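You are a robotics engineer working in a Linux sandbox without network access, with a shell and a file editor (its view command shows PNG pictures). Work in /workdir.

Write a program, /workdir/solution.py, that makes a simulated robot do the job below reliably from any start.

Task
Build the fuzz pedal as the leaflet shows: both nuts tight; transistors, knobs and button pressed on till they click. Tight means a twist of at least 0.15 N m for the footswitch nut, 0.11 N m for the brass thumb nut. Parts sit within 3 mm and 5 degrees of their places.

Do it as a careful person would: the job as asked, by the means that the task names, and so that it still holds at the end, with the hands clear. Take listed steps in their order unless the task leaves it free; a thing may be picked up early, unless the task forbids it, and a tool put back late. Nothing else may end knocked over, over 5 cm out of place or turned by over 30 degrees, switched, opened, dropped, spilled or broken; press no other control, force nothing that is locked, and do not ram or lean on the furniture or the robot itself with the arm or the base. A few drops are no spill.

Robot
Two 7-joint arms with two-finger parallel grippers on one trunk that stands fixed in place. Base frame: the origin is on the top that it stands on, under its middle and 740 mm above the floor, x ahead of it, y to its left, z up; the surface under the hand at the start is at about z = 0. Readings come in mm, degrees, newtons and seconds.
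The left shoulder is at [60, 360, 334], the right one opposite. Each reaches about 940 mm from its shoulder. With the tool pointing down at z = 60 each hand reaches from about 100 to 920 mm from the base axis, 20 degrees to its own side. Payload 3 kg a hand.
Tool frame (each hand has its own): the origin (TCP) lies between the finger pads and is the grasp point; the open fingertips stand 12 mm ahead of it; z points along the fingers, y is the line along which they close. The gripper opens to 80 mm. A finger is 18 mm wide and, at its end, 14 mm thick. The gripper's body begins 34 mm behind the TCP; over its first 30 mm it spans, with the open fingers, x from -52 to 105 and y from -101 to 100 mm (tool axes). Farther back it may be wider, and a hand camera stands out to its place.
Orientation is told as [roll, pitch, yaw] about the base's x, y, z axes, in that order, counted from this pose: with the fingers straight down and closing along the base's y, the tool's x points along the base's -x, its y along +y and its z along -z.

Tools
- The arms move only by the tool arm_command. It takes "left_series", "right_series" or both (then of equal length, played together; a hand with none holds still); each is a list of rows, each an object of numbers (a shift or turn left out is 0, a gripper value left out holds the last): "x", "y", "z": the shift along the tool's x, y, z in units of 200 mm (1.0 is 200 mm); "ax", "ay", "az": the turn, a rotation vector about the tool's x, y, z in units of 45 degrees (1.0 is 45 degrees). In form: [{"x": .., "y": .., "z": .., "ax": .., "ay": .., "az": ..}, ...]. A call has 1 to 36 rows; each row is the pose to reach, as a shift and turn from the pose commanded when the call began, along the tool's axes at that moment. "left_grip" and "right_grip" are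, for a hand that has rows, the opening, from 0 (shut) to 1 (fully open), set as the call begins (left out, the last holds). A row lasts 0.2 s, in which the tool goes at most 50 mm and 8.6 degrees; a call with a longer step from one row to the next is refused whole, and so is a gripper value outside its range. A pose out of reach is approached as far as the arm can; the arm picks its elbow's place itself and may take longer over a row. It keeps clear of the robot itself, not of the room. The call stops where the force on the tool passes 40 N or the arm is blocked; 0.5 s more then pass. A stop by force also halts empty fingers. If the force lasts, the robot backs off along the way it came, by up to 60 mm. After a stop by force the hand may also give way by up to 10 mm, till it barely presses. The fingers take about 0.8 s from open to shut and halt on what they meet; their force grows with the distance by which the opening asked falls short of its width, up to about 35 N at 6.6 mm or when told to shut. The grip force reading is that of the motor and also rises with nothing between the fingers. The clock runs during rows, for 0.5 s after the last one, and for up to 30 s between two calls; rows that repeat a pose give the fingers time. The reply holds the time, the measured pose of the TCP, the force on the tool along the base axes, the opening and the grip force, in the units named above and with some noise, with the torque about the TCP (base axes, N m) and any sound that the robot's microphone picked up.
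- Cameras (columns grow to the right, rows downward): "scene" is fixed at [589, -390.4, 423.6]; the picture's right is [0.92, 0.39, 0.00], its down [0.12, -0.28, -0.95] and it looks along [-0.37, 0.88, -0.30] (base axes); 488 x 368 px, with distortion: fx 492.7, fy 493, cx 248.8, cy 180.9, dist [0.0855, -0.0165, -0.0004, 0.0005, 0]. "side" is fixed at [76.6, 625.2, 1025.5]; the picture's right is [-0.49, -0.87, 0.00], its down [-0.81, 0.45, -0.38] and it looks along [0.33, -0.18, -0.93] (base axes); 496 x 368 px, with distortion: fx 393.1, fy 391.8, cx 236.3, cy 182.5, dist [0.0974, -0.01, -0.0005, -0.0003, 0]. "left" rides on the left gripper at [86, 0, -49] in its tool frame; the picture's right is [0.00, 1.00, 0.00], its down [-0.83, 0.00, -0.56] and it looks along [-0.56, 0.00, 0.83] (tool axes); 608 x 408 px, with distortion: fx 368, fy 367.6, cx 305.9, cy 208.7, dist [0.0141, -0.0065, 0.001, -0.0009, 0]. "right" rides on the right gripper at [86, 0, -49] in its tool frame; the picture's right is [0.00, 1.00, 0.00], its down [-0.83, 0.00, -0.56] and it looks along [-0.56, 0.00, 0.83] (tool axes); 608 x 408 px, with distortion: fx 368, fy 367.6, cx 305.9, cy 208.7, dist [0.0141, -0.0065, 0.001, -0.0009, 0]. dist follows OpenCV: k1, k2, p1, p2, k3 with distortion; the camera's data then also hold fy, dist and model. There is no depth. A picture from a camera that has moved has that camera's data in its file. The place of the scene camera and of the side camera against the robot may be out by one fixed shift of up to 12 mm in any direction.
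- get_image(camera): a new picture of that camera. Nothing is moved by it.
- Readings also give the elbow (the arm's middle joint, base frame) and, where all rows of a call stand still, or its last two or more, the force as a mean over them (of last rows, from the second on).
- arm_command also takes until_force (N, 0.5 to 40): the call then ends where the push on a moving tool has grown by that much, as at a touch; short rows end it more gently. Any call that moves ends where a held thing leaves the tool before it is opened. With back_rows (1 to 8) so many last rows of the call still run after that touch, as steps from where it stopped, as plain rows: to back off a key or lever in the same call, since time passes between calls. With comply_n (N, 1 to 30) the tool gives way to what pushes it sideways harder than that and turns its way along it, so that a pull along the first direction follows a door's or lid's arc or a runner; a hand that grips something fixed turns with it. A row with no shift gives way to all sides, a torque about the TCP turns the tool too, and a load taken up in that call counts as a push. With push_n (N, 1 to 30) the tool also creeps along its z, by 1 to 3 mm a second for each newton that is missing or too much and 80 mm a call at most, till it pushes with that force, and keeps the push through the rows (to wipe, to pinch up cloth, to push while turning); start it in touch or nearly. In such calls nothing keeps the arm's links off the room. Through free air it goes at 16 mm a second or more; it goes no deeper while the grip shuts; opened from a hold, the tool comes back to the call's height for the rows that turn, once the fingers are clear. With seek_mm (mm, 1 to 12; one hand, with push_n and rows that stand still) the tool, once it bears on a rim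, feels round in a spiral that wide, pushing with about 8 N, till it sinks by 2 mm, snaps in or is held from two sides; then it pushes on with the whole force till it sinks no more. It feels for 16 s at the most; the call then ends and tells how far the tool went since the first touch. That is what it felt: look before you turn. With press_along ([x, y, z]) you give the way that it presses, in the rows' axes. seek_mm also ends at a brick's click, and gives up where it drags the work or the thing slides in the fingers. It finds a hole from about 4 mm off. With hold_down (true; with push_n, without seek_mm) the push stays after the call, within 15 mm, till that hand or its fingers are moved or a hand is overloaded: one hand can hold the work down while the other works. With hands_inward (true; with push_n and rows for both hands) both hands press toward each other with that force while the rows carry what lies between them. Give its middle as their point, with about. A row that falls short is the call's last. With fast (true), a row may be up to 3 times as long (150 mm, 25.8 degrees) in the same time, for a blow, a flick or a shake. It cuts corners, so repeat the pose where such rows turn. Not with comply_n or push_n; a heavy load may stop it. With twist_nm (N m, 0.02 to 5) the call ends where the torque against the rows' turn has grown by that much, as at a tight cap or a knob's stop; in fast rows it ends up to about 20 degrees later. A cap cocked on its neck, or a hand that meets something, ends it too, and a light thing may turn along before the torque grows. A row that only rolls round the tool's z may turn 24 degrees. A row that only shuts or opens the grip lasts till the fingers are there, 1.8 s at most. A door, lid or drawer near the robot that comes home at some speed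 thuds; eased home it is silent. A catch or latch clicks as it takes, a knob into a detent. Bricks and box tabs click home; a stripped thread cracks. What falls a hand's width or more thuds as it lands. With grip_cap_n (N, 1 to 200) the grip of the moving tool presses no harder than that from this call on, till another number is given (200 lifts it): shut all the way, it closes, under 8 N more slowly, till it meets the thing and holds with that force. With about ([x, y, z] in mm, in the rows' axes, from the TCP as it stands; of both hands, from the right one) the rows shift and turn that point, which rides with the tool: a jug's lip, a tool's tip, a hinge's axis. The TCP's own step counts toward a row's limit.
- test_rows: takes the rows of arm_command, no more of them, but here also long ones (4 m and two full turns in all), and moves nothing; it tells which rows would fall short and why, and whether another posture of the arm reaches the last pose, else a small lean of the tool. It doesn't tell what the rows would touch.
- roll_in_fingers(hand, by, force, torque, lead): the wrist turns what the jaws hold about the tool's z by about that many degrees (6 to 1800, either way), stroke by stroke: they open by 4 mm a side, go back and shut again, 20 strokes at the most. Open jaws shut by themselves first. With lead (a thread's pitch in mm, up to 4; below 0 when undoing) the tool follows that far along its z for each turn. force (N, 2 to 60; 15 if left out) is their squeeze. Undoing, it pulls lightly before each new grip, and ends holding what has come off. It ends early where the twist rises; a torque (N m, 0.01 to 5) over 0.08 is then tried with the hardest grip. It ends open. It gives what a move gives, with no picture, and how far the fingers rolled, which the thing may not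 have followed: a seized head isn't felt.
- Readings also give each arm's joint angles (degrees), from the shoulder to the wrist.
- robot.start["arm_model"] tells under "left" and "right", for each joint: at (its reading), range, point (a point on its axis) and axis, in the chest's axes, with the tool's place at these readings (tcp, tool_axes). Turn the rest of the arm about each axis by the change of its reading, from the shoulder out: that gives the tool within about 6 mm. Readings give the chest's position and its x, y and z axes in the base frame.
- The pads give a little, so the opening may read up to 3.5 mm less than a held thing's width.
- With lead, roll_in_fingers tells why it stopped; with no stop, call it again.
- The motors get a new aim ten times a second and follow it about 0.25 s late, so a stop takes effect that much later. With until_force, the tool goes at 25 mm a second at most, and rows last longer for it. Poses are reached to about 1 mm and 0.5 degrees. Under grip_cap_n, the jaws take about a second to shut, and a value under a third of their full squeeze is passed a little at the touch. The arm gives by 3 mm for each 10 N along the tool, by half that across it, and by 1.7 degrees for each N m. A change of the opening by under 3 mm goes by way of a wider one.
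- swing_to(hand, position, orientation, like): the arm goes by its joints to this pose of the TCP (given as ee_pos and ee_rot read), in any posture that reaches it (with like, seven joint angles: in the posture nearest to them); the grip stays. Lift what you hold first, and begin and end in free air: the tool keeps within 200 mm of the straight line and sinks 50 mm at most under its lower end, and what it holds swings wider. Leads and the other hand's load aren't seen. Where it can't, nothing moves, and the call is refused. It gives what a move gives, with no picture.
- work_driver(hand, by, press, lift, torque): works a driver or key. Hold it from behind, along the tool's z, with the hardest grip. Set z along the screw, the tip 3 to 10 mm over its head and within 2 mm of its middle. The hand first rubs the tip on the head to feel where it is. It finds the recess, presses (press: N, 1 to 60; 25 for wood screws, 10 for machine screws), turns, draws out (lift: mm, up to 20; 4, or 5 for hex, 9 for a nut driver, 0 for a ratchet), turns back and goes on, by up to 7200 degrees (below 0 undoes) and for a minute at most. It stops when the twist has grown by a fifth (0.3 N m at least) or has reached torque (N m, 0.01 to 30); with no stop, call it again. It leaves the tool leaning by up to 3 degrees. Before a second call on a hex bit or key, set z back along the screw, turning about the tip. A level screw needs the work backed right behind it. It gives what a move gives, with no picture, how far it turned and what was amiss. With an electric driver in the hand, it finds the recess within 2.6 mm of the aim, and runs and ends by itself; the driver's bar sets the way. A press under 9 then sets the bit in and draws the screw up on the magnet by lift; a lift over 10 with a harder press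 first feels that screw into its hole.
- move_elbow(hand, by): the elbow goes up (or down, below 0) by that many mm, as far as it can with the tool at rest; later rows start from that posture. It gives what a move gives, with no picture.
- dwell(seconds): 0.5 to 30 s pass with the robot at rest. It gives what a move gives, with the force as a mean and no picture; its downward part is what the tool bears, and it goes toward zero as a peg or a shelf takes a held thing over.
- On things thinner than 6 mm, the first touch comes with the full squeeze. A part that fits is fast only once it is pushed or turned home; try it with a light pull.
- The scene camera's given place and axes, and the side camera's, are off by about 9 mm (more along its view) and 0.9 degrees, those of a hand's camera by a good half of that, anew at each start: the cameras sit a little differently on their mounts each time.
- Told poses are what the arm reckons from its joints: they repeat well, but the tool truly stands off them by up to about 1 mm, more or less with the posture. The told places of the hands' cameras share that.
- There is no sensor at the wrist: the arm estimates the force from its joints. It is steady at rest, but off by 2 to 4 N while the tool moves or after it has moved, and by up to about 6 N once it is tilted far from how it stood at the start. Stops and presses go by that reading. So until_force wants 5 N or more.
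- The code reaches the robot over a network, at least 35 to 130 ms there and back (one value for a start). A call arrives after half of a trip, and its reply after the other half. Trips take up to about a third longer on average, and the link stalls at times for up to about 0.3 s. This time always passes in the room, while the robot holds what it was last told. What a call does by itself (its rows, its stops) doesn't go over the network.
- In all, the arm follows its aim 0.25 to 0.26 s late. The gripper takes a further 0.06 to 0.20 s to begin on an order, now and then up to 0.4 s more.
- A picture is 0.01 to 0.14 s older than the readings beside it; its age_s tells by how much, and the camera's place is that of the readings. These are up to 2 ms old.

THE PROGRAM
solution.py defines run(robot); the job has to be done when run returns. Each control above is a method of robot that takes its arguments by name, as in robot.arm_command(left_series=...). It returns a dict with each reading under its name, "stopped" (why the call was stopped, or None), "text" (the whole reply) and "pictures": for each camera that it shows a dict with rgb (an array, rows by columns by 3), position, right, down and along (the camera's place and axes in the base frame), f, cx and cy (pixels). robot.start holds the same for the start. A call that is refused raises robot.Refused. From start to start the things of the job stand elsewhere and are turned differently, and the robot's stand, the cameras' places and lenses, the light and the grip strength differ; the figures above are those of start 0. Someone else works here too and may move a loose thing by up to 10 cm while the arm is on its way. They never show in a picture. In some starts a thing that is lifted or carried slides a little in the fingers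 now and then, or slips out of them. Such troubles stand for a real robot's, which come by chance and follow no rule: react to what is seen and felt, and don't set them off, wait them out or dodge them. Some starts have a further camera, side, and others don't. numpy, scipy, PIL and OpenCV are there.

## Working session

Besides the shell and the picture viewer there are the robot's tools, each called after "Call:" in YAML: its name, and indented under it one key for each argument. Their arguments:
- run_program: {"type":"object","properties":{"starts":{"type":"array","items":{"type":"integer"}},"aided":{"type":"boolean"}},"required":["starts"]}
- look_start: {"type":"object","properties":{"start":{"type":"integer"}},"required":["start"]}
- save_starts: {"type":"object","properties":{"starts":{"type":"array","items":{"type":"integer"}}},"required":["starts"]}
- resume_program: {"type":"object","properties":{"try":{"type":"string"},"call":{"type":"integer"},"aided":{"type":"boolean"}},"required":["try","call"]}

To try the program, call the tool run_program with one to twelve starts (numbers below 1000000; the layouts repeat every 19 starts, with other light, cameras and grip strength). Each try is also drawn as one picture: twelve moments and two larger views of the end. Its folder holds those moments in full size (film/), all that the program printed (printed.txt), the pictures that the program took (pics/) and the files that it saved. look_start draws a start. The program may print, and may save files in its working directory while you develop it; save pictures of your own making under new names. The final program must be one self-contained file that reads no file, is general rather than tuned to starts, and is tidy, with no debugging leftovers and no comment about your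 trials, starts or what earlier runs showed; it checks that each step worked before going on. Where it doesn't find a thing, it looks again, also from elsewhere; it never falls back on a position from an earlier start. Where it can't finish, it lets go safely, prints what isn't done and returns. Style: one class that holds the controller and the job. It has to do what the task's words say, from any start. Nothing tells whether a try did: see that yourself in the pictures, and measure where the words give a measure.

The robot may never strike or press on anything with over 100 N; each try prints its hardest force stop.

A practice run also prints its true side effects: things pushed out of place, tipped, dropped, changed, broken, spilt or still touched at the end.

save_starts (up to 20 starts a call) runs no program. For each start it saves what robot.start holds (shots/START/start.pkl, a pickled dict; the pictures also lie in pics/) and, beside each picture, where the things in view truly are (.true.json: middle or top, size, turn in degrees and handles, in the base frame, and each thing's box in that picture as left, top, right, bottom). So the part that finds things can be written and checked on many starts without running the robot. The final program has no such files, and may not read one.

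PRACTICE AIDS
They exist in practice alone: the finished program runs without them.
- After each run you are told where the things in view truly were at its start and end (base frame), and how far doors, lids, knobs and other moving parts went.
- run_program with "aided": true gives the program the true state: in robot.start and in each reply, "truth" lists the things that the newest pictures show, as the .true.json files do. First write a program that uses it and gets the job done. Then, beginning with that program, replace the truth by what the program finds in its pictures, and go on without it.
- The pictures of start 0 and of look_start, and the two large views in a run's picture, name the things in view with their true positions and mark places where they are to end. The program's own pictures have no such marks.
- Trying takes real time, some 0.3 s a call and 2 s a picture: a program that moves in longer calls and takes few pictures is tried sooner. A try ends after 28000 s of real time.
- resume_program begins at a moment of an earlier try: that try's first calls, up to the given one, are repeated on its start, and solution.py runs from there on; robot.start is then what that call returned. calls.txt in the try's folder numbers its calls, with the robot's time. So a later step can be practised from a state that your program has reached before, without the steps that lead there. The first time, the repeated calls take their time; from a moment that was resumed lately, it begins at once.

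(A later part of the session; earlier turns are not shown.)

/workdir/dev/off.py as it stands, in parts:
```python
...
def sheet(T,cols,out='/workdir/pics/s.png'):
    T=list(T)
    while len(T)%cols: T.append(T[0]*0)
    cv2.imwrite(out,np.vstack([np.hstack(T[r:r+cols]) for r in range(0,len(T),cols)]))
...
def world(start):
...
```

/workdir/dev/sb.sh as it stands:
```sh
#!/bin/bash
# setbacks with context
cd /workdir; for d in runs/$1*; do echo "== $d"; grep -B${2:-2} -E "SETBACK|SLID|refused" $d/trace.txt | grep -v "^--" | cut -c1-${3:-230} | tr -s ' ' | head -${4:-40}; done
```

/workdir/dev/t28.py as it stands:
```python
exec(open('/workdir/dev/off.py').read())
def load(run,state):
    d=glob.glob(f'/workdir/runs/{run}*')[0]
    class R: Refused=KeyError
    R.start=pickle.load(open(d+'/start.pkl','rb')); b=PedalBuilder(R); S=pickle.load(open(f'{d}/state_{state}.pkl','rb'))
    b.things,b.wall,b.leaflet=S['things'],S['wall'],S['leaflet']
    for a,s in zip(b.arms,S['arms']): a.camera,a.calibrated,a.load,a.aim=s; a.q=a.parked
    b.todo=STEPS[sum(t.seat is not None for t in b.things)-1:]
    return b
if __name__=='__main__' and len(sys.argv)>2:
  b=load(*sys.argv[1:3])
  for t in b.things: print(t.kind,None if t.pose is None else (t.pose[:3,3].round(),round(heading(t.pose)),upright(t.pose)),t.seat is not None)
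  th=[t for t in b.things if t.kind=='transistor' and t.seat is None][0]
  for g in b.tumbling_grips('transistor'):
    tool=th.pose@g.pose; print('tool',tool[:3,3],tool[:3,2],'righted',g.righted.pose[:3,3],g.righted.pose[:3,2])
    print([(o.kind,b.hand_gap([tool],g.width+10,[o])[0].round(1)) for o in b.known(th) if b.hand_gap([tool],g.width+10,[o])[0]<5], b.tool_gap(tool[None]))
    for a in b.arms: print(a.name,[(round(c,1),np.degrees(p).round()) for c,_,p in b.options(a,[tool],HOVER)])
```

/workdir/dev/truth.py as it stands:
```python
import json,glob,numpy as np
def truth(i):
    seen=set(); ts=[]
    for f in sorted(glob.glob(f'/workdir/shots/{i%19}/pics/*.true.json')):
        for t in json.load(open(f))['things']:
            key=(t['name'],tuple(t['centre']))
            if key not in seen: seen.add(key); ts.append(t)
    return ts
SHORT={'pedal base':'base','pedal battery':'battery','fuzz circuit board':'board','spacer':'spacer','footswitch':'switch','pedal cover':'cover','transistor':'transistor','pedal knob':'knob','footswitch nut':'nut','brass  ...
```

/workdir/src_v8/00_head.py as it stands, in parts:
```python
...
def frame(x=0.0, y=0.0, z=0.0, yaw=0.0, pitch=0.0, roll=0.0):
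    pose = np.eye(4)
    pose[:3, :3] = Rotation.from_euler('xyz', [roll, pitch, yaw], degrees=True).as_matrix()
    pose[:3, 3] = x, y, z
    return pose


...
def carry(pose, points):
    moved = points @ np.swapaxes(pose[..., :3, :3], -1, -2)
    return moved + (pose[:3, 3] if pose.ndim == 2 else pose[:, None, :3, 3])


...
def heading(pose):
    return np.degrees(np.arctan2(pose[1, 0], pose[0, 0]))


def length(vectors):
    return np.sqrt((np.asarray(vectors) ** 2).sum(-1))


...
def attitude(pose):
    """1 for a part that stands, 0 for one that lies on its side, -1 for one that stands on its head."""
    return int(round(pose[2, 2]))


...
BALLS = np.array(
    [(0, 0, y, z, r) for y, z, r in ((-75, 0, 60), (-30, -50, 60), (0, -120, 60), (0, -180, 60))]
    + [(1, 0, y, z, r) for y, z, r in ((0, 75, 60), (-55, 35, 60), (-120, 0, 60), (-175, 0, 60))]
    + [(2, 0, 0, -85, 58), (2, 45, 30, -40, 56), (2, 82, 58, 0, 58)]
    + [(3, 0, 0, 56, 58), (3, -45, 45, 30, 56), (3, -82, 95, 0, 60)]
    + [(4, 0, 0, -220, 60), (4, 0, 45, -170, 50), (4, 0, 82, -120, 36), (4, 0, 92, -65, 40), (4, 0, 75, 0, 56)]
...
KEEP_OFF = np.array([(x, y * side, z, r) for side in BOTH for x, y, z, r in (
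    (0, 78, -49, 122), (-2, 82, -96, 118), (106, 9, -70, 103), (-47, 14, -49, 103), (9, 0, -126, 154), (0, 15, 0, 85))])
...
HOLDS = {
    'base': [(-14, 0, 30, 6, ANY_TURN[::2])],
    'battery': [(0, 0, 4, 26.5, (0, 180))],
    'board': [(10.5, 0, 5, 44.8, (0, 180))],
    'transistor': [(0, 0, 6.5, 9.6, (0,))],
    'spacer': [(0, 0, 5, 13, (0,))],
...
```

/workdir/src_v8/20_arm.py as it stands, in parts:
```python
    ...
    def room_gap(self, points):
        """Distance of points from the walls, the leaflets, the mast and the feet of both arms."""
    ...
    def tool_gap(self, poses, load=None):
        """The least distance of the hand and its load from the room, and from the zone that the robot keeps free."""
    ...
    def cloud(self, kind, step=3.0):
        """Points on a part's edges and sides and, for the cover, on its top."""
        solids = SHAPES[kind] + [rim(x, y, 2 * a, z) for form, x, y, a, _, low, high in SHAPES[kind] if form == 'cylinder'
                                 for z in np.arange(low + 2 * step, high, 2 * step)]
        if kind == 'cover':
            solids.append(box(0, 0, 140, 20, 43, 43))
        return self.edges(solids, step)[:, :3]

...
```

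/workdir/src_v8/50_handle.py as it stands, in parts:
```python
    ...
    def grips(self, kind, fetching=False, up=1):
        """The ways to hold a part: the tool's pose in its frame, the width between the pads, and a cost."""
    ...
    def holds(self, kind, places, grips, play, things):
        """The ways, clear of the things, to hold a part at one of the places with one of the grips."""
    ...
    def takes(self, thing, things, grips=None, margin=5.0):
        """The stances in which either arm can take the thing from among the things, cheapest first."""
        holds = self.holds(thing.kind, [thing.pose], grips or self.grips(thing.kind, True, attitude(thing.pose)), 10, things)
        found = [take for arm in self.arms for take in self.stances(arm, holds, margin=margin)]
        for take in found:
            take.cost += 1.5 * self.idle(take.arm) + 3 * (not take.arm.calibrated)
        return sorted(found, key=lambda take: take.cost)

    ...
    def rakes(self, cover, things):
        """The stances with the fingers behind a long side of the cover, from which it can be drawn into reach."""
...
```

Call:
resume_program:
  try: "064_start174"
  call: 252
  aided: true

```text
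start 174: the program ran to its end; ended at 389 s after 6 calls; force stops 0; side effects: fz cover is still touched; picture: runs/066_start174/film.png
truly, at the start (base frame, mm): pedal base middle [286.0, 208.0, 29.0], turned 92.0 degrees; pedal battery middle [435.0, 274.0, 9.0], turned 29.0 degrees; fuzz circuit board middle [233.0, -33.0, 18.0], turned -178.0 degrees; spacer middle [384.0, 61.0, 9.0], turned -169.0 degrees; spacer middle [409.0, 177.0, 9.0], turned 39.0 degrees; footswitch middle [482.0, -78.0, 25.0], turned -169.0 degrees; pedal cover middle [378.0, 412.0, 22.0], turned -155.0 degrees; transistor middle [299.0, 20.0, 8.0], turned -33.0 degrees; pedal knob middle [248.0, 457.0, 8.0], turned 6.0 degrees; transistor middle [473.0, 194.0, 8.0], turned -154.0 degrees; pedal knob middle [97.0, 189.0, 8.0], turned 20.0 degrees; footswitch nut middle [409.0, 129.0, 5.0], turned -113.0 degrees; brass thumb nut middle [438.0, 219.0, 6.0], turned 35.0 degrees; footswitch button middle [195.0, 306.0, 6.0], turned -13.0 degrees; pedal leaflet middle [601.0, 221.0, 133.0], turned -88.0 degrees; switch tip middle [436.0, -135.0, 9.0], turned -90.0 degrees
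truly, at the end (base frame, mm): pedal base middle [287.0, 207.0, 29.0], turned 92.0 degrees; pedal battery middle [257.0, 206.0, 15.0], turned 92.0 degrees; fuzz circuit board middle [260.0, 207.0, 44.0], turned 91.0 degrees; spacer middle [301.0, 208.0, 37.0], turned 148.0 degrees; spacer middle [217.0, 205.0, 37.0], turned 85.0 degrees; footswitch middle [349.0, 208.0, 43.0], turned -178.0 degrees; pedal cover middle [379.0, 412.0, 25.0], turned -155.0 degrees; transistor middle [278.0, 194.0, 36.0], turned -18.0 degrees; pedal knob middle [248.0, 457.0, 8.0], turned 6.0 degrees; transistor middle [277.0, 221.0, 36.0], turned -92.0 degrees; pedal knob middle [97.0, 189.0, 8.0], turned 20.0 degrees; footswitch nut middle [409.0, 129.0, 5.0], turned -113.0 degrees; brass thumb nut middle [438.0, 219.0, 6.0], turned 35.0 degrees; footswitch button middle [321.0, -40.0, 6.0], turned 2.0 degrees; pedal leaflet middle [601.0, 221.0, 133.0], turned -88.0 degrees
[ -35.9   18.1   29.1 -160.4  -66.7  170.5   78. ]
24 real [ -45.   12.   42. -165.  -49.  170.   64.] [9.72] None 382.4
[[ -45.   11.   41. -165.  -49.  170.   63.]
 [ -46.   12.   42. -165.  -49.  170.   64.]
 [ -46.   12.   42. -165.  -49.  170.   64.]]
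48 real [ -75.    3.   79. -169.  -16.  169.   40.] [9.93] None 383.8
[[ -71.    2.   77. -169.  -12.  169.   37.]
 [ -74.    3.   78. -169.  -16.  169.   40.]
 [ -75.    3.   79. -169.  -18.  169.   41.]]
72 real [-109.   14.  107. -168.  -40.  159.   56.] [9.93] None 385.2
[[-112.   12.  111. -168.  -36.  160.   53.]
 [-113.   12.  112. -168.  -35.  160.   52.]
 [-112.   12.  111. -168.  -36.  160.   53.]]
48 real [ -76.    4.   79. -168.  -22.  168.   44.] [9.31] None 386.6
[[ -74.    3.   78. -169.  -15.  169.   39.]
 [ -75.    4.   79. -169.  -20.  169.   43.]
 [ -76.    4.   79. -169.  -22.  168.   44.]]
24 real [ -44.   11.   41. -165.  -48.  170.   63.] [9.41] None 388.0
[[ -43.   11.   39. -165.  -47.  170.   62.]
 [ -42.   11.   39. -165.  -47.  170.   62.]
 [ -45.   11.   41. -165.  -49.  170.   64.]]
3 real [ -34.   17.   28. -161.  -63.  171.   75.] [9.85] None 389.4
[[ -34.   17.   27. -161.  -63.  171.   75.]
 [ -35.   17.   28. -161.  -63.  171.   75.]
 [ -35.   17.   29. -161.  -63.  171.   75.]]
```

```bash
cd /workdir; bash dev/sb.sh 064_start178 6 220 70; cat dev/why.py | head -40
```

```text
== runs/064_start178
[159s #71 p29] gripped [-0.25 0.04 0.63 0.1 -0. -0.03] 26.00 [ 0.3 -0.3 0.1]
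[159s #72 p29] true in hand [ 0.8 0.2 -0.2] tilt 0 yaw -1
[159s #72 p30] in hand 0.90 49 [ 0.01 0.46 -0.28 -0. -0. 0.04]
[168s #76 p30] true in hand [ 0.9 -0.6 3.7] tilt 1 yaw 0
[168s #76 p31] locate base 0.82 771 [-0.04 -0.02 0.13 -0. 0. 0.05] [399. 399.]
[168s #76 p31] grip battery 0.43 0.83 4.00 [ 0.44 -0. -3.93 0. -0.11 -0. ]
[168s #76 p31] SETBACK the battery has slid in the fingers
[221s #108 p39] gripped [ 0.06 -0.17 0.12 -0.1 -0.1 -0.08] 44.00 [ 1. -0.2 0.6]
[221s #109 p39] true in hand [0.5 0.3 0.1] tilt 0 yaw 0
[221s #109 p40] in hand 0.79 477 [-0.03 0.05 -0.4 -0. -0. 0.01]
[225s #112 p40] true in hand [ 0.7 -0.4 1.1] tilt 1 yaw -2
[225s #112 p41] locate base 0.79 765 [-0.13 -0.28 0.26 -0. -0. 0.14] [378. 378.]
[225s #112 p41] grip board 0.33 0.72 3.12 [-0.04 0.39 -0.82 -0.03 -1.24 -2.1 ]
[225s #112 p41] SETBACK the board has slid in the fingers
[1298s #836 p204] tightened 48 0 -1 1
[1311s #843 p204] play -0.20 [ 5.3 -3.5]
[1312s #844 p204] saved 844
[1312s #844 p204] ==== STEP knob
[1312s #844 p204] pick knob right 1.63 [ 0. 0. 15. 0. 180. 0.]
[1314s #846 p205] locate knob 0.10 123 [ 8.35 -5.32 0.01 -0. 0. 0.01] [-30. -24.]
[1314s #846 p205] SETBACK the knob is not where it was
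[1339s #859 p209] swing ended elsewhere right [ 34. -1. 2. -113. -2. 119. -7.] [ 31. -1. 6. -112. -2. 119. -7.]
[1341s #861 p210] locate knob 0.77 122 [ 0.7 -0.45 -0.02 -0. 0. -0.01] [56. 58.]
[1342s #863 p211] locate knob 0.70 123 [ 0.13 0.39 0.09 -0. 0. -0.02] [99.]
[1345s #865 p211] gripped [-0.32 -0.09 0.17 0.2 0. 0.03] 16.20 [-0.2 -0.7 -0.2]
[1345s #866 p211] true in hand [ 0.6 0.1 -0.7] tilt 1 yaw -52
[1345s #866 p212] in hand 0.68 82 [ 0. 0.07 0.77 -0. 0. 0. ]
[1348s #868 p212] SETBACK the knob slipped out of the fingers
[1409s #907 p223] over [ 0.16 -0.07 -13.79 -0. -0.1 0.11]
[1410s #908 p223] down 7 [ -0.11 0. -10.89 -0. -0.1 0.11] [-0.1 -0.8 0.4]
[1412s #909 p223] > arm_command {'until_force': 13} None | heard: snap
[1412s #909 p223] down 13 [-0.61 -0.4 0.21 0.1 -0.1 0.11] [-1.6 -3.7 11.1]
[1415s #911 p223] saved 911
[1415s #911 p223] ==== STEP knob
[1415s #911 p223] SETBACK the knob is out of reach
[1415s #911 p223] SETBACK the knob is out of reach
[1415s #911 p223] SETBACK the knob is out of reach
[1415s #911 p223] SETBACK the knob is out of reach
[1415s #911 p223] SETBACK the knob is out of reach
[1415s #911 p223] SETBACK the knob is out of reach
[1415s #911 p223] SETBACK the knob is out of reach
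exec(open('/workdir/dev/off.py').read())
def why(s,xy,alone=True):
    b=world(s); t=min(b.things,key=lambda t:length(t.pose[:2,3]-xy))
    for a in b.arms: a.q=a.parked
    H=b.holds(t.kind,[t.pose],b.grips(t.kind,True),10,[] if alone else b.known(t)); T=np.array([h.tool for h in H]); tg=b.tool_gap(T)
    Hn=b.holds(t.kind,[t.pose],b.grips(t.kind,True),10,b.known(t))
    print(s,t.kind,t.pose[:2,3],'holds',len(H),'with things',len(Hn),'best tool gap',tg.max().round(1),(tg>12).sum(),(tg>2).sum(), 'stances',[len(b.stances(a,H)) for a in b.arms],[len(b.stances(a,Hn)) for a in b.arms])
    rows=[]
    for a in b.arms:
        ok=np.flatnonzero(tg>0)
        if not len(ok): continue
        q,i=b.postures(a,T[ok],5)
        if not len(q): continue
        g=b.arm_gap(a,q); balls=b.balls(a,q); r=BALLS[:,4]; limb=(BALLS[:,0]>0)&(BALLS[:,0]<7)
        for k in np.argsort(-g)[:2]:
            h=H[ok[i[k]]]; room=(np.minimum(b.room_gap(balls[k,limb]),balls[k,limb,2]-45)-r[limb])
            self_=(length(balls[k,OUTER_BALLS][:,None]-balls[k,INNER_BALLS])-r[OUTER_BALLS,None]-r[INNER_BALLS]-8)
            ob=b.balls(b.other(a),b.other(a).parked)[0]; oth=length(balls[k,4:,None]-ob)-r[4:,None]-r-5
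            hi,ok2=b.follow(a,q[k],above(h.tool,72))
            print('   ',a.name,f'gap {g[k]:.0f} tool {tg[ok[i[k]]]:.0f} room {room.min():.0f}#{room.argmin()+4} self {self_.min():.0f} other {oth.min():.0f} up {ok2[0]} {b.arm_gap(a,hi)[0]:.0f}',np.degrees(q[k]).round(),'lean',np.degrees(np.arcsin(h.grip.pose[2,0])).round(),'yaw',heading(h.tool).round(),h.grip.pose[:3,3].round())
for s,xy in [(2,(459,393)),(2,(135,436)),(8,(141,195)),(8,(116,245)),(9,(370,455)),(13,(168,268)),(14,(567,449)),(14,(194,446)),(14,(496,230)),(16,(359,478)),(17,(157,294)),(17,(161,409))]: why(s,xy)
```

```bash
cd /workdir; sed -n '/1312s #844/,$p' runs/064_start178/trace.txt | cut -c1-200 | tr -s ' '; cat > dev/t47.py <<'E'
exec(open('/workdir/dev/t28.py').read().split("if __name__")[0])
b=load('064_start178',911)
print(b.wall,b.leaflet[:2,3],heading(b.leaflet))
for t in b.things: print(t.kind,None if t.pose is None else (t.pose[:3,3].round(),round(heading(t.pose)),attitude(t.pose)),t.seat is not None)
E
python dev/t47.py; grep -o "pedal knob middle[^;]*" runs/064_start178/printed.txt
```

```text
[1312s #844 p204] saved 844
[1312s #844 p204] ==== STEP knob
[1312s #844 p204] pick knob right 1.63 [ 0. 0. 15. 0. 180. 0.]
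[1314s #846 p205] locate knob 0.10 123 [ 8.35 -5.32 0.01 -0. 0. 0.01] [-30. -24.]
[1314s #846 p205] SETBACK the knob is not where it was
[1322s #852 p207] swing ended elsewhere right [ 137. 3. -68. -133. -7. 137. -61.] [ 131. 2. -62. -134. -9. 137. -60.]
[1330s #857 p209] survey 4 ['r', 'r', 'r', 'l'] [ 0 0 5 28 59]
[1330s #857 p209] found knob 0.74 [236.87 372.99 0. ] -0.02 1
[1330s #857 p209] pick knob right 3.84 [ 0. 0. 15. 0. 180. 0.]
[1339s #859 p209] swing ended elsewhere right [ 34. -1. 2. -113. -2. 119. -7.] [ 31. -1. 6. -112. -2. 119. -7.]
[1341s #861 p210] locate knob 0.77 122 [ 0.7 -0.45 -0.02 -0. 0. -0.01] [56. 58.]
[1342s #863 p211] locate knob 0.70 123 [ 0.13 0.39 0.09 -0. 0. -0.02] [99.]
[1345s #865 p211] gripped [-0.32 -0.09 0.17 0.2 0. 0.03] 16.20 [-0.2 -0.7 -0.2]
[1345s #866 p211] true in hand [ 0.6 0.1 -0.7] tilt 1 yaw -52
[1345s #866 p212] in hand 0.68 82 [ 0. 0.07 0.77 -0. 0. 0. ]
[1348s #868 p212] SETBACK the knob slipped out of the fingers
[1349s #869 p212] > swing_to {'hand': 'right', 'position': [501.8292003823865, 237.7480114974211, 237.25992066091382], 'orientation': [2.5444437451708134e-14, 7.999999999999986, 180.0], 'like': [64.
[1349s #869 p212] swing ended elsewhere right [ 64. 38. -13. -79. 2. 121. -81.] [ 58. 42. -1. -86. 1. 128. -63.]
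[1360s #877 p215] survey 3 ['r', 'r', 'l'] [ 0 4 0 71]
[1360s #877 p215] found knob 0.80 [487.74 227.23 -0. ] -0.10 1
[1360s #877 p215] pick knob right 5.61 [ 0. 0. 17.19 0. 162. 0. ]
[1378s #881 p216] locate knob 0.81 106 [ 0.76 -0.13 -0.06 0. 0. -0.06] [62. 63. 9. 15. 9. 4. 17. 17. 6.]
[1379s #883 p217] locate knob 0.78 124 [-0.2 0.05 0.48 -0. 0. -0.03] [117.]
[1382s #885 p217] gripped [ 0.21 0.27 0.04 -0.13 -0.1 -0.11] 16.20 [-1.3 1. -0.1]
[1382s #886 p217] true in hand [ 0.5 0.1 -0.6] tilt 0 yaw -180
[1382s #886 p218] in hand 0.61 83 [ 0. 0.44 0.34 0. 0. -0. ]
[1393s #893 p218] pick knob right 3.21 [ 0. 0. 15. 0. 180. 0.]
[1399s #896 p219] locate knob 0.83 107 [ 1.52 0.11 -0.08 -0. -0. 0.05] [65. 65. 17. 12. 12. 6. 12. 12. 10.]
[1401s #898 p220] locate knob 0.67 123 [ 1. 0.46 0.06 0. 0. -0.01] [73.]
[1404s #900 p220] gripped [ 0.32 0.35 0.67 -0.1 0.1 0.06] 16.10 [ 0.4 -0.4 -1.1]
[1404s #901 p220] true in hand [ 1.5 0.4 -0.8] tilt 0 yaw -15
[1404s #901 p221] in hand 0.64 36 [-0. 0.59 -0.04 -0. 0. 0. ]
[1407s #904 p221] true in hand [ 2. 0. -0.2] tilt 0 yaw -15
[1407s #904 p222] locate cover 0.92 254 [-0.34 -0.17 0.14 0. 0. -0.59] [157. 158.]
[1407s #904 p222] grip knob 0.82 0.78 0.25 [-0.09 -0.01 -0.17 -0. -0.25 -0. ]
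[1408s #906 p222] true in hand [2.5 0.3 0.8] tilt 0 yaw -15
[1408s #906 p223] locate cover 0.86 146 [-0.36 -0.86 0.15 0. -0. 0.13] [150.]
[1408s #906 p223] grip knob 0.76 0.76 0.29 [-0.11 -0.01 -0.15 0. -0.4 -0. ]
[1409s #907 p223] over [ 0.16 -0.07 -13.79 -0. -0.1 0.11]
[1410s #908 p223] down 7 [ -0.11 0. -10.89 -0. -0.1 0.11] [-0.1 -0.8 0.4]
[1412s #909 p223] > arm_command {'until_force': 13} None | heard: snap
[1412s #909 p223] down 13 [-0.61 -0.4 0.21 0.1 -0.1 0.11] [-1.6 -3.7 11.1]
[1415s #911 p223] saved 911
[1415s #911 p223] ==== STEP knob
[1415s #911 p223] SETBACK the knob is out of reach
[1415s #911 p223] SETBACK the knob is out of reach
[1415s #911 p223] SETBACK the knob is out of reach
[1415s #911 p223] SETBACK the knob is out of reach
[1415s #911 p223] SETBACK the knob is out of reach
[1415s #911 p223] SETBACK the knob is out of reach
[1415s #911 p223] SETBACK the knob is out of reach
546.0 [517. 174.] 1.0
base (array([396., 164.,   0.]), 14, 1) True
battery (array([425., 171.,   6.]), 14, 1) True
board (array([423., 171.,  26.]), 14, 1) True
transistor (array([409., 154.,  28.]), 14, 1) True
transistor (array([403., 180.,  28.]), 14, 1) True
spacer (array([463., 181.,  28.]), 14, 1) True
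spacer (array([382., 161.,  28.]), 14, 1) True
footswitch (array([335., 149.,  18.]), 14, 1) True
cover (array([395., 164.,   6.]), 14, 1) True
thumb nut (array([463., 181.,  49.]), 14, 1) True
footswitch nut (array([335., 149.,  49.]), 14, 1) True
knob (array([488., 227.,  -0.]), 0, 1) False
knob (array([429., 187.,  51.]), 14, 1) True
button (array([437., 356.,   0.]), 0, 1) False
guitar knob (array([ 236., -135.,    0.]), 0, 1) False
guitar knob (array([ 365., -136.,    0.]), 0, 1) False
guitar knob (array([ 301., -136.,    0.]), 0, 1) False
guitar switch tip (array([ 436., -137.,    0.]), 0, 1) False
```

View /workdir/runs/064_start178/film.png

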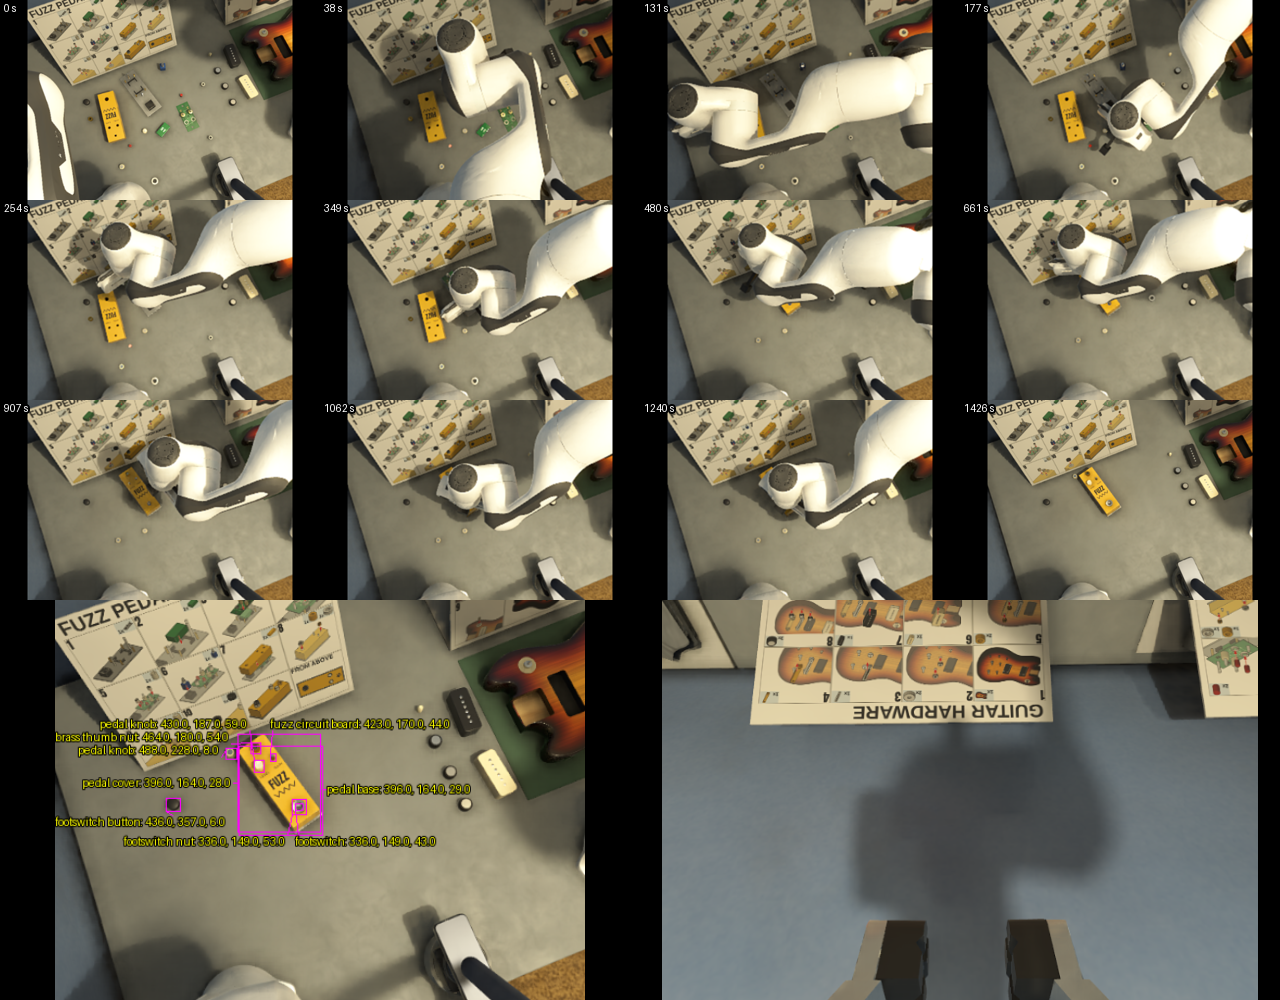

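```bash
cd /workdir; cat dev/moved.py | head -30; cat > dev/t48.py <<'E'
exec(open('/workdir/dev/off.py').read())
b=world(17); 
for a in b.arms: a.q=a.parked
t=SimpleNamespace(kind='battery',pose=frame(88.9,262.6,0,162.4))
H=b.holds(t.kind,[t.pose],b.grips(t.kind,True),10,[]); T=np.array([h.tool for h in H]); tg=b.tool_gap(T)
for i in np.argsort(-tg)[:6]:
    marks=carry(T[i],KEEP_OFF[:,:3]); 
    hand=BALLS[BALLS[:,0]==7]
    print(tg[i].round(1),np.degrees(np.arcsin(H[i].grip.pose[2,0])).round(),H[i].grip.pose[:3,3].round(),H[i].grip.width,(length(marks[:,:2]-b.arms[0].shoulder[:2]*(1.07,.983))-KEEP_OFF[:,3]+2).round(),(b.room_gap(carry(T[i],hand[:,1:4]))-hand[:,4]).min().round())
E
python dev/t48.py
```

```text
import pickle,sys,glob,numpy as np
# things that moved between pictures, by the truth
for run in sys.argv[1:]:
    last={}
    for f in sorted(glob.glob(f'runs/{run}/shot_*.pkl')):
        d=pickle.load(open(f,'rb')) if False else None
-1.9 58.0 [ 0.  7. 22.] 48 [62. 99.  7. 65. 43. 26. 11. 56. -2. 56. 43. 11.] -2.0
-5.8 55.0 [-23.   0.  19.] 26.5 [ -6.  38.  -1.  55.  38.  15.  75. 107.  12.  68.  38.  37.] 21.0
-6.1 55.0 [ 0.  9. 19.] 48 [62. 99.  3. 68. 41. 27. 12. 55. -6. 59. 41. 13.] -1.0
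-6.4 58.0 [-21.   0.  22.] 26.5 [ -6.  39.   2.  52.  39.  14.  74. 108.  15.  66.  39.  36.] 19.0
-7.8 55.0 [-21.   0.  19.] 26.5 [ -8.  36.  -3.  53.  36.  14.  73. 106.  11.  67.  36.  36.] 19.0
-7.9 55.0 [ 0.  7. 19.] 48 [61. 97.  2. 66. 40. 26. 10. 53. -8. 57. 40. 11.] -2.0
```

```bash
cd /workdir; python - <<'E'
import cv2,glob,pickle,numpy as np
exec(open('/workdir/dev/off.py').read())
T=[]
for i in (37,38,40,41):
    d=pickle.load(open(f'runs/064_start169/shot_{i:03d}.pkl','rb')); T.append(d['pic']['rgb'][...,::-1].copy())
sheet(T,2)
E
```

```text
(no output)
```

View /workdir/pics/s.png

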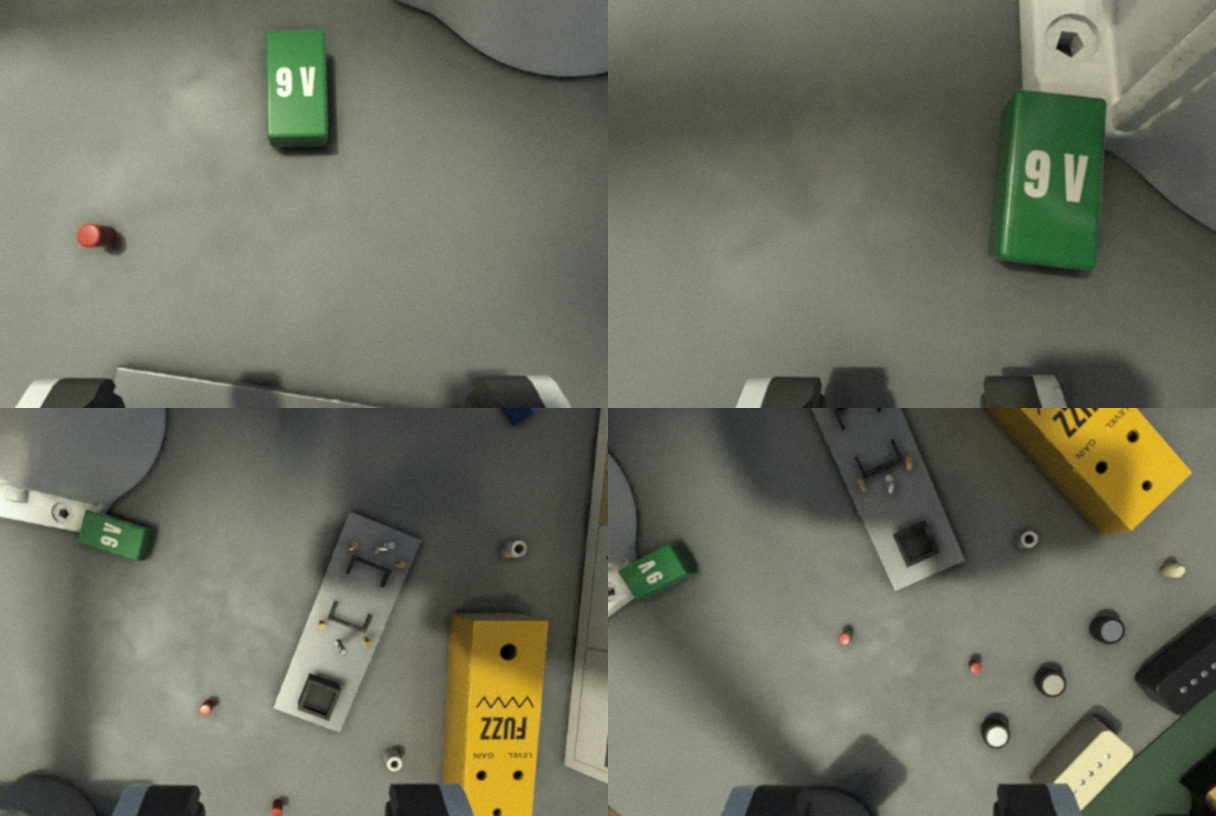

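```bash
cd /workdir; ls -d runs/05[0-9]_* runs/06[0-4]_* | cut -d_ -f1 | uniq -c | tr '\n' ' '; echo; for d in $(ls -d runs/*/ | awk -F/ '$2>="045"'); do [ -f $d/start.pkl ] && grep -q "STEP button" $d/trace.txt 2>/dev/null && echo "$d $(grep -o 'SETBACK the [a-z ]* \(is not where\|slipped\)' $d/trace.txt | sed 's/SETBACK the //;s/ is not where/:M/;s/ slipped/:S/' | tr '\n' ',')"; done | cut -c1-170
```

```text
      1 runs/050       1 runs/051       6 runs/052       1 runs/053       1 runs/054       1 runs/055      12 runs/056       1 runs/057       1 runs/058       1 runs/059       1 runs/060       1 runs/061       1 runs/062      12 runs/063      12 runs/064 
runs/052_start111/ cover:M,
runs/052_start112/ 
runs/052_start114/ transistor:M,cover:M,
runs/052_start123/ base:M,
runs/056_start134/ footswitch nut:M,footswitch nut:M,
runs/056_start135/ 
runs/056_start136/ 
runs/056_start137/ cover:M,
runs/056_start138/ 
runs/056_start140/ 
runs/056_start141/ 
runs/056_start145/ footswitch nut:S,cover:M,
runs/063_start152/ base:S,board:S,
runs/063_start158/ board:S,cover:M,
runs/063_start161/ base:M,
runs/063_start162/ 
runs/063_start163/ 
runs/063_start165/ 
runs/063_start167/ spacer:M,
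runs/063_start168/ battery:M,footswitch nut:S,footswitch nut:M,cover:M,footswitch nut:S,knob:M,
runs/063_start170/ transistor:S,knob:S,
runs/064_start164/ 
runs/064_start166/ spacer:M,
runs/064_start172/ footswitch nut:M,
runs/064_start173/ 
runs/064_start175/ 
runs/064_start176/ spacer:S,footswitch nut:S,
runs/064_start179/ spacer:M,
runs/064_start187/ 
runs/064_start189/ cover:M,
```

```bash
cd /workdir; cat > dev/t49.py <<'E'
exec(open('/workdir/dev/off.py').read())
import collections
rng=np.random.default_rng(int(sys.argv[1])); bad=collections.Counter(); n=collections.Counter(); t0=time.time()
for s in range(19):
    b=world(s)
    for a in b.arms: a.q=a.parked
    for t in b.things:
        if t.kind not in HOLDS: continue
        for k in range(int(sys.argv[2])):
            r,a=rng.uniform(40,100),rng.uniform(0,2*np.pi); m=SimpleNamespace(kind=t.kind,pose=frame(r*np.cos(a),r*np.sin(a))@t.pose)
            pts=carry(m.pose,b.cloud(m.kind,8)); g=b.room_gap(pts+(0,0,24)).min()
            if g<-8: continue
            n[t.kind]+=1
            if b.room_gap(m.pose[:3,3]+(0,0,60))>170: continue
            fixed=[o for o in b.things if o.kind not in HOLDS]
            if not b.takes(m,fixed) and not (t.kind=='cover' and b.rakes(m,fixed)):
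                bad[t.kind]+=1; H=b.holds(t.kind,[m.pose],b.grips(t.kind,True),10,fixed); tg=b.tool_gap(np.array([h.tool for h in H])).max() if H else -99
                print(s,t.kind,m.pose[:2,3].round(),round(heading(m.pose)),'room',g.round(),'tool',round(tg),'wall',b.wall,'leaf',b.leaflet[:2,3].round(),flush=True)
print({k:(bad[k],n[k]) for k in n},sum(bad.values())/sum(n.values()),time.time()-t0)
E
timeout 550 python dev/t49.py 0 4
```

```text
1 footswitch nut [517. 541.] -16 room -4.0 tool -3 wall 548 leaf [526. 141.]
2 transistor [115. 430.] 154 room 13.0 tool 0 wall 648 leaf [525. 270.]
2 knob [ 73. 466.] -88 room 4.0 tool 16 wall 648 leaf [525. 270.]
2 transistor [539. 177.] 169 room -6.0 tool 3 wall 648 leaf [525. 270.]
3 transistor [524. 109.] -65 room -8.0 tool 1 wall 548 leaf [505. 218.]
3 knob [ 49. 250.] 110 room 8.0 tool 14 wall 548 leaf [505. 218.]
3 button [127. 316.] 77 room -2.0 tool -23 wall 548 leaf [505. 218.]
5 footswitch nut [157. 436.] -105 room 41.0 tool 5 wall 548 leaf [524. 170.]
5 footswitch nut [130. 407.] -105 room 2.0 tool -11 wall 548 leaf [524. 170.]
6 transistor [ 541. -100.] -11 room -3.0 tool 3 wall 548 leaf [513. 143.]
7 footswitch nut [ 22. 270.] 170 room 2.0 tool -1 wall 548 leaf [517. 174.]
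7 footswitch nut [ 37. 278.] 170 room -1.0 tool -16 wall 548 leaf [517. 174.]
8 knob [527. 286.] -5 room -8.0 tool 3 wall 548 leaf [514. 180.]
8 knob [525. 374.] -5 room -6.0 tool 5 wall 548 leaf [514. 180.]
8 footswitch nut [ 97. 260.] 167 room 9.0 tool 4 wall 548 leaf [514. 180.]
9 transistor [535. 315.] -96 room -4.0 tool 4 wall 548 leaf [524. 238.]
9 footswitch nut [158. 365.] 133 room 16.0 tool -2 wall 548 leaf [524. 238.]
10 thumb nut [454. 541.] -18 room -1.0 tool -4 wall 548 leaf [526. 183.]
10 thumb nut [394. 536.] -18 room 4.0 tool 2 wall 548 leaf [526. 183.]
11 button [132. 432.] -9 room 21.0 tool 0 wall 548 leaf [516. 170.]
11 button [147. 368.] -9 room 6.0 tool -12 wall 548 leaf [516. 170.]
12 footswitch nut [434. 539.] -100 room -2.0 tool -1 wall 548 leaf [512. 171.]
13 knob [535. 121.] 43 room -6.0 tool 4 wall 548 leaf [524. 170.]
14 knob [144. 413.] 23 room 20.0 tool 4 wall 548 leaf [524. 170.]
14 knob [144. 459.] 23 room 50.0 tool -7 wall 548 leaf [524. 170.]
14 thumb nut [639. 469.] -141 room 71.0 tool -5 wall 548 leaf [524. 170.]
14 thumb nut [529. 527.] -141 room 13.0 tool 10 wall 548 leaf [524. 170.]
14 thumb nut [664. 440.] -141 room 52.0 tool -11 wall 548 leaf [524. 170.]
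14 thumb nut [631. 407.] -141 room 20.0 tool 4 wall 548 leaf [524. 170.]
17 battery [ 26. 247.] 168 room 3.0 tool 21 wall 648 leaf [474. 270.]
17 board [ 92. 565.] -144 room 34.0 tool 24 wall 648 leaf [474. 270.]
17 transistor [153. 340.] 130 room 20.0 tool -1 wall 648 leaf [474. 270.]
17 transistor [133. 327.] 130 room 4.0 tool -17 wall 648 leaf [474. 270.]
{'base': (0, 69), 'battery': (1, 74), 'board': (1, 65), 'spacer': (0, 145), 'footswitch': (0, 75), 'cover': (0, 67), 'transistor': (7, 151), 'knob': (7, 148), 'footswitch nut': (8, 73), 'thumb nut': (6, 75), 'button': (3, 73)} 0.03251231527093596 337.71071767807007
```

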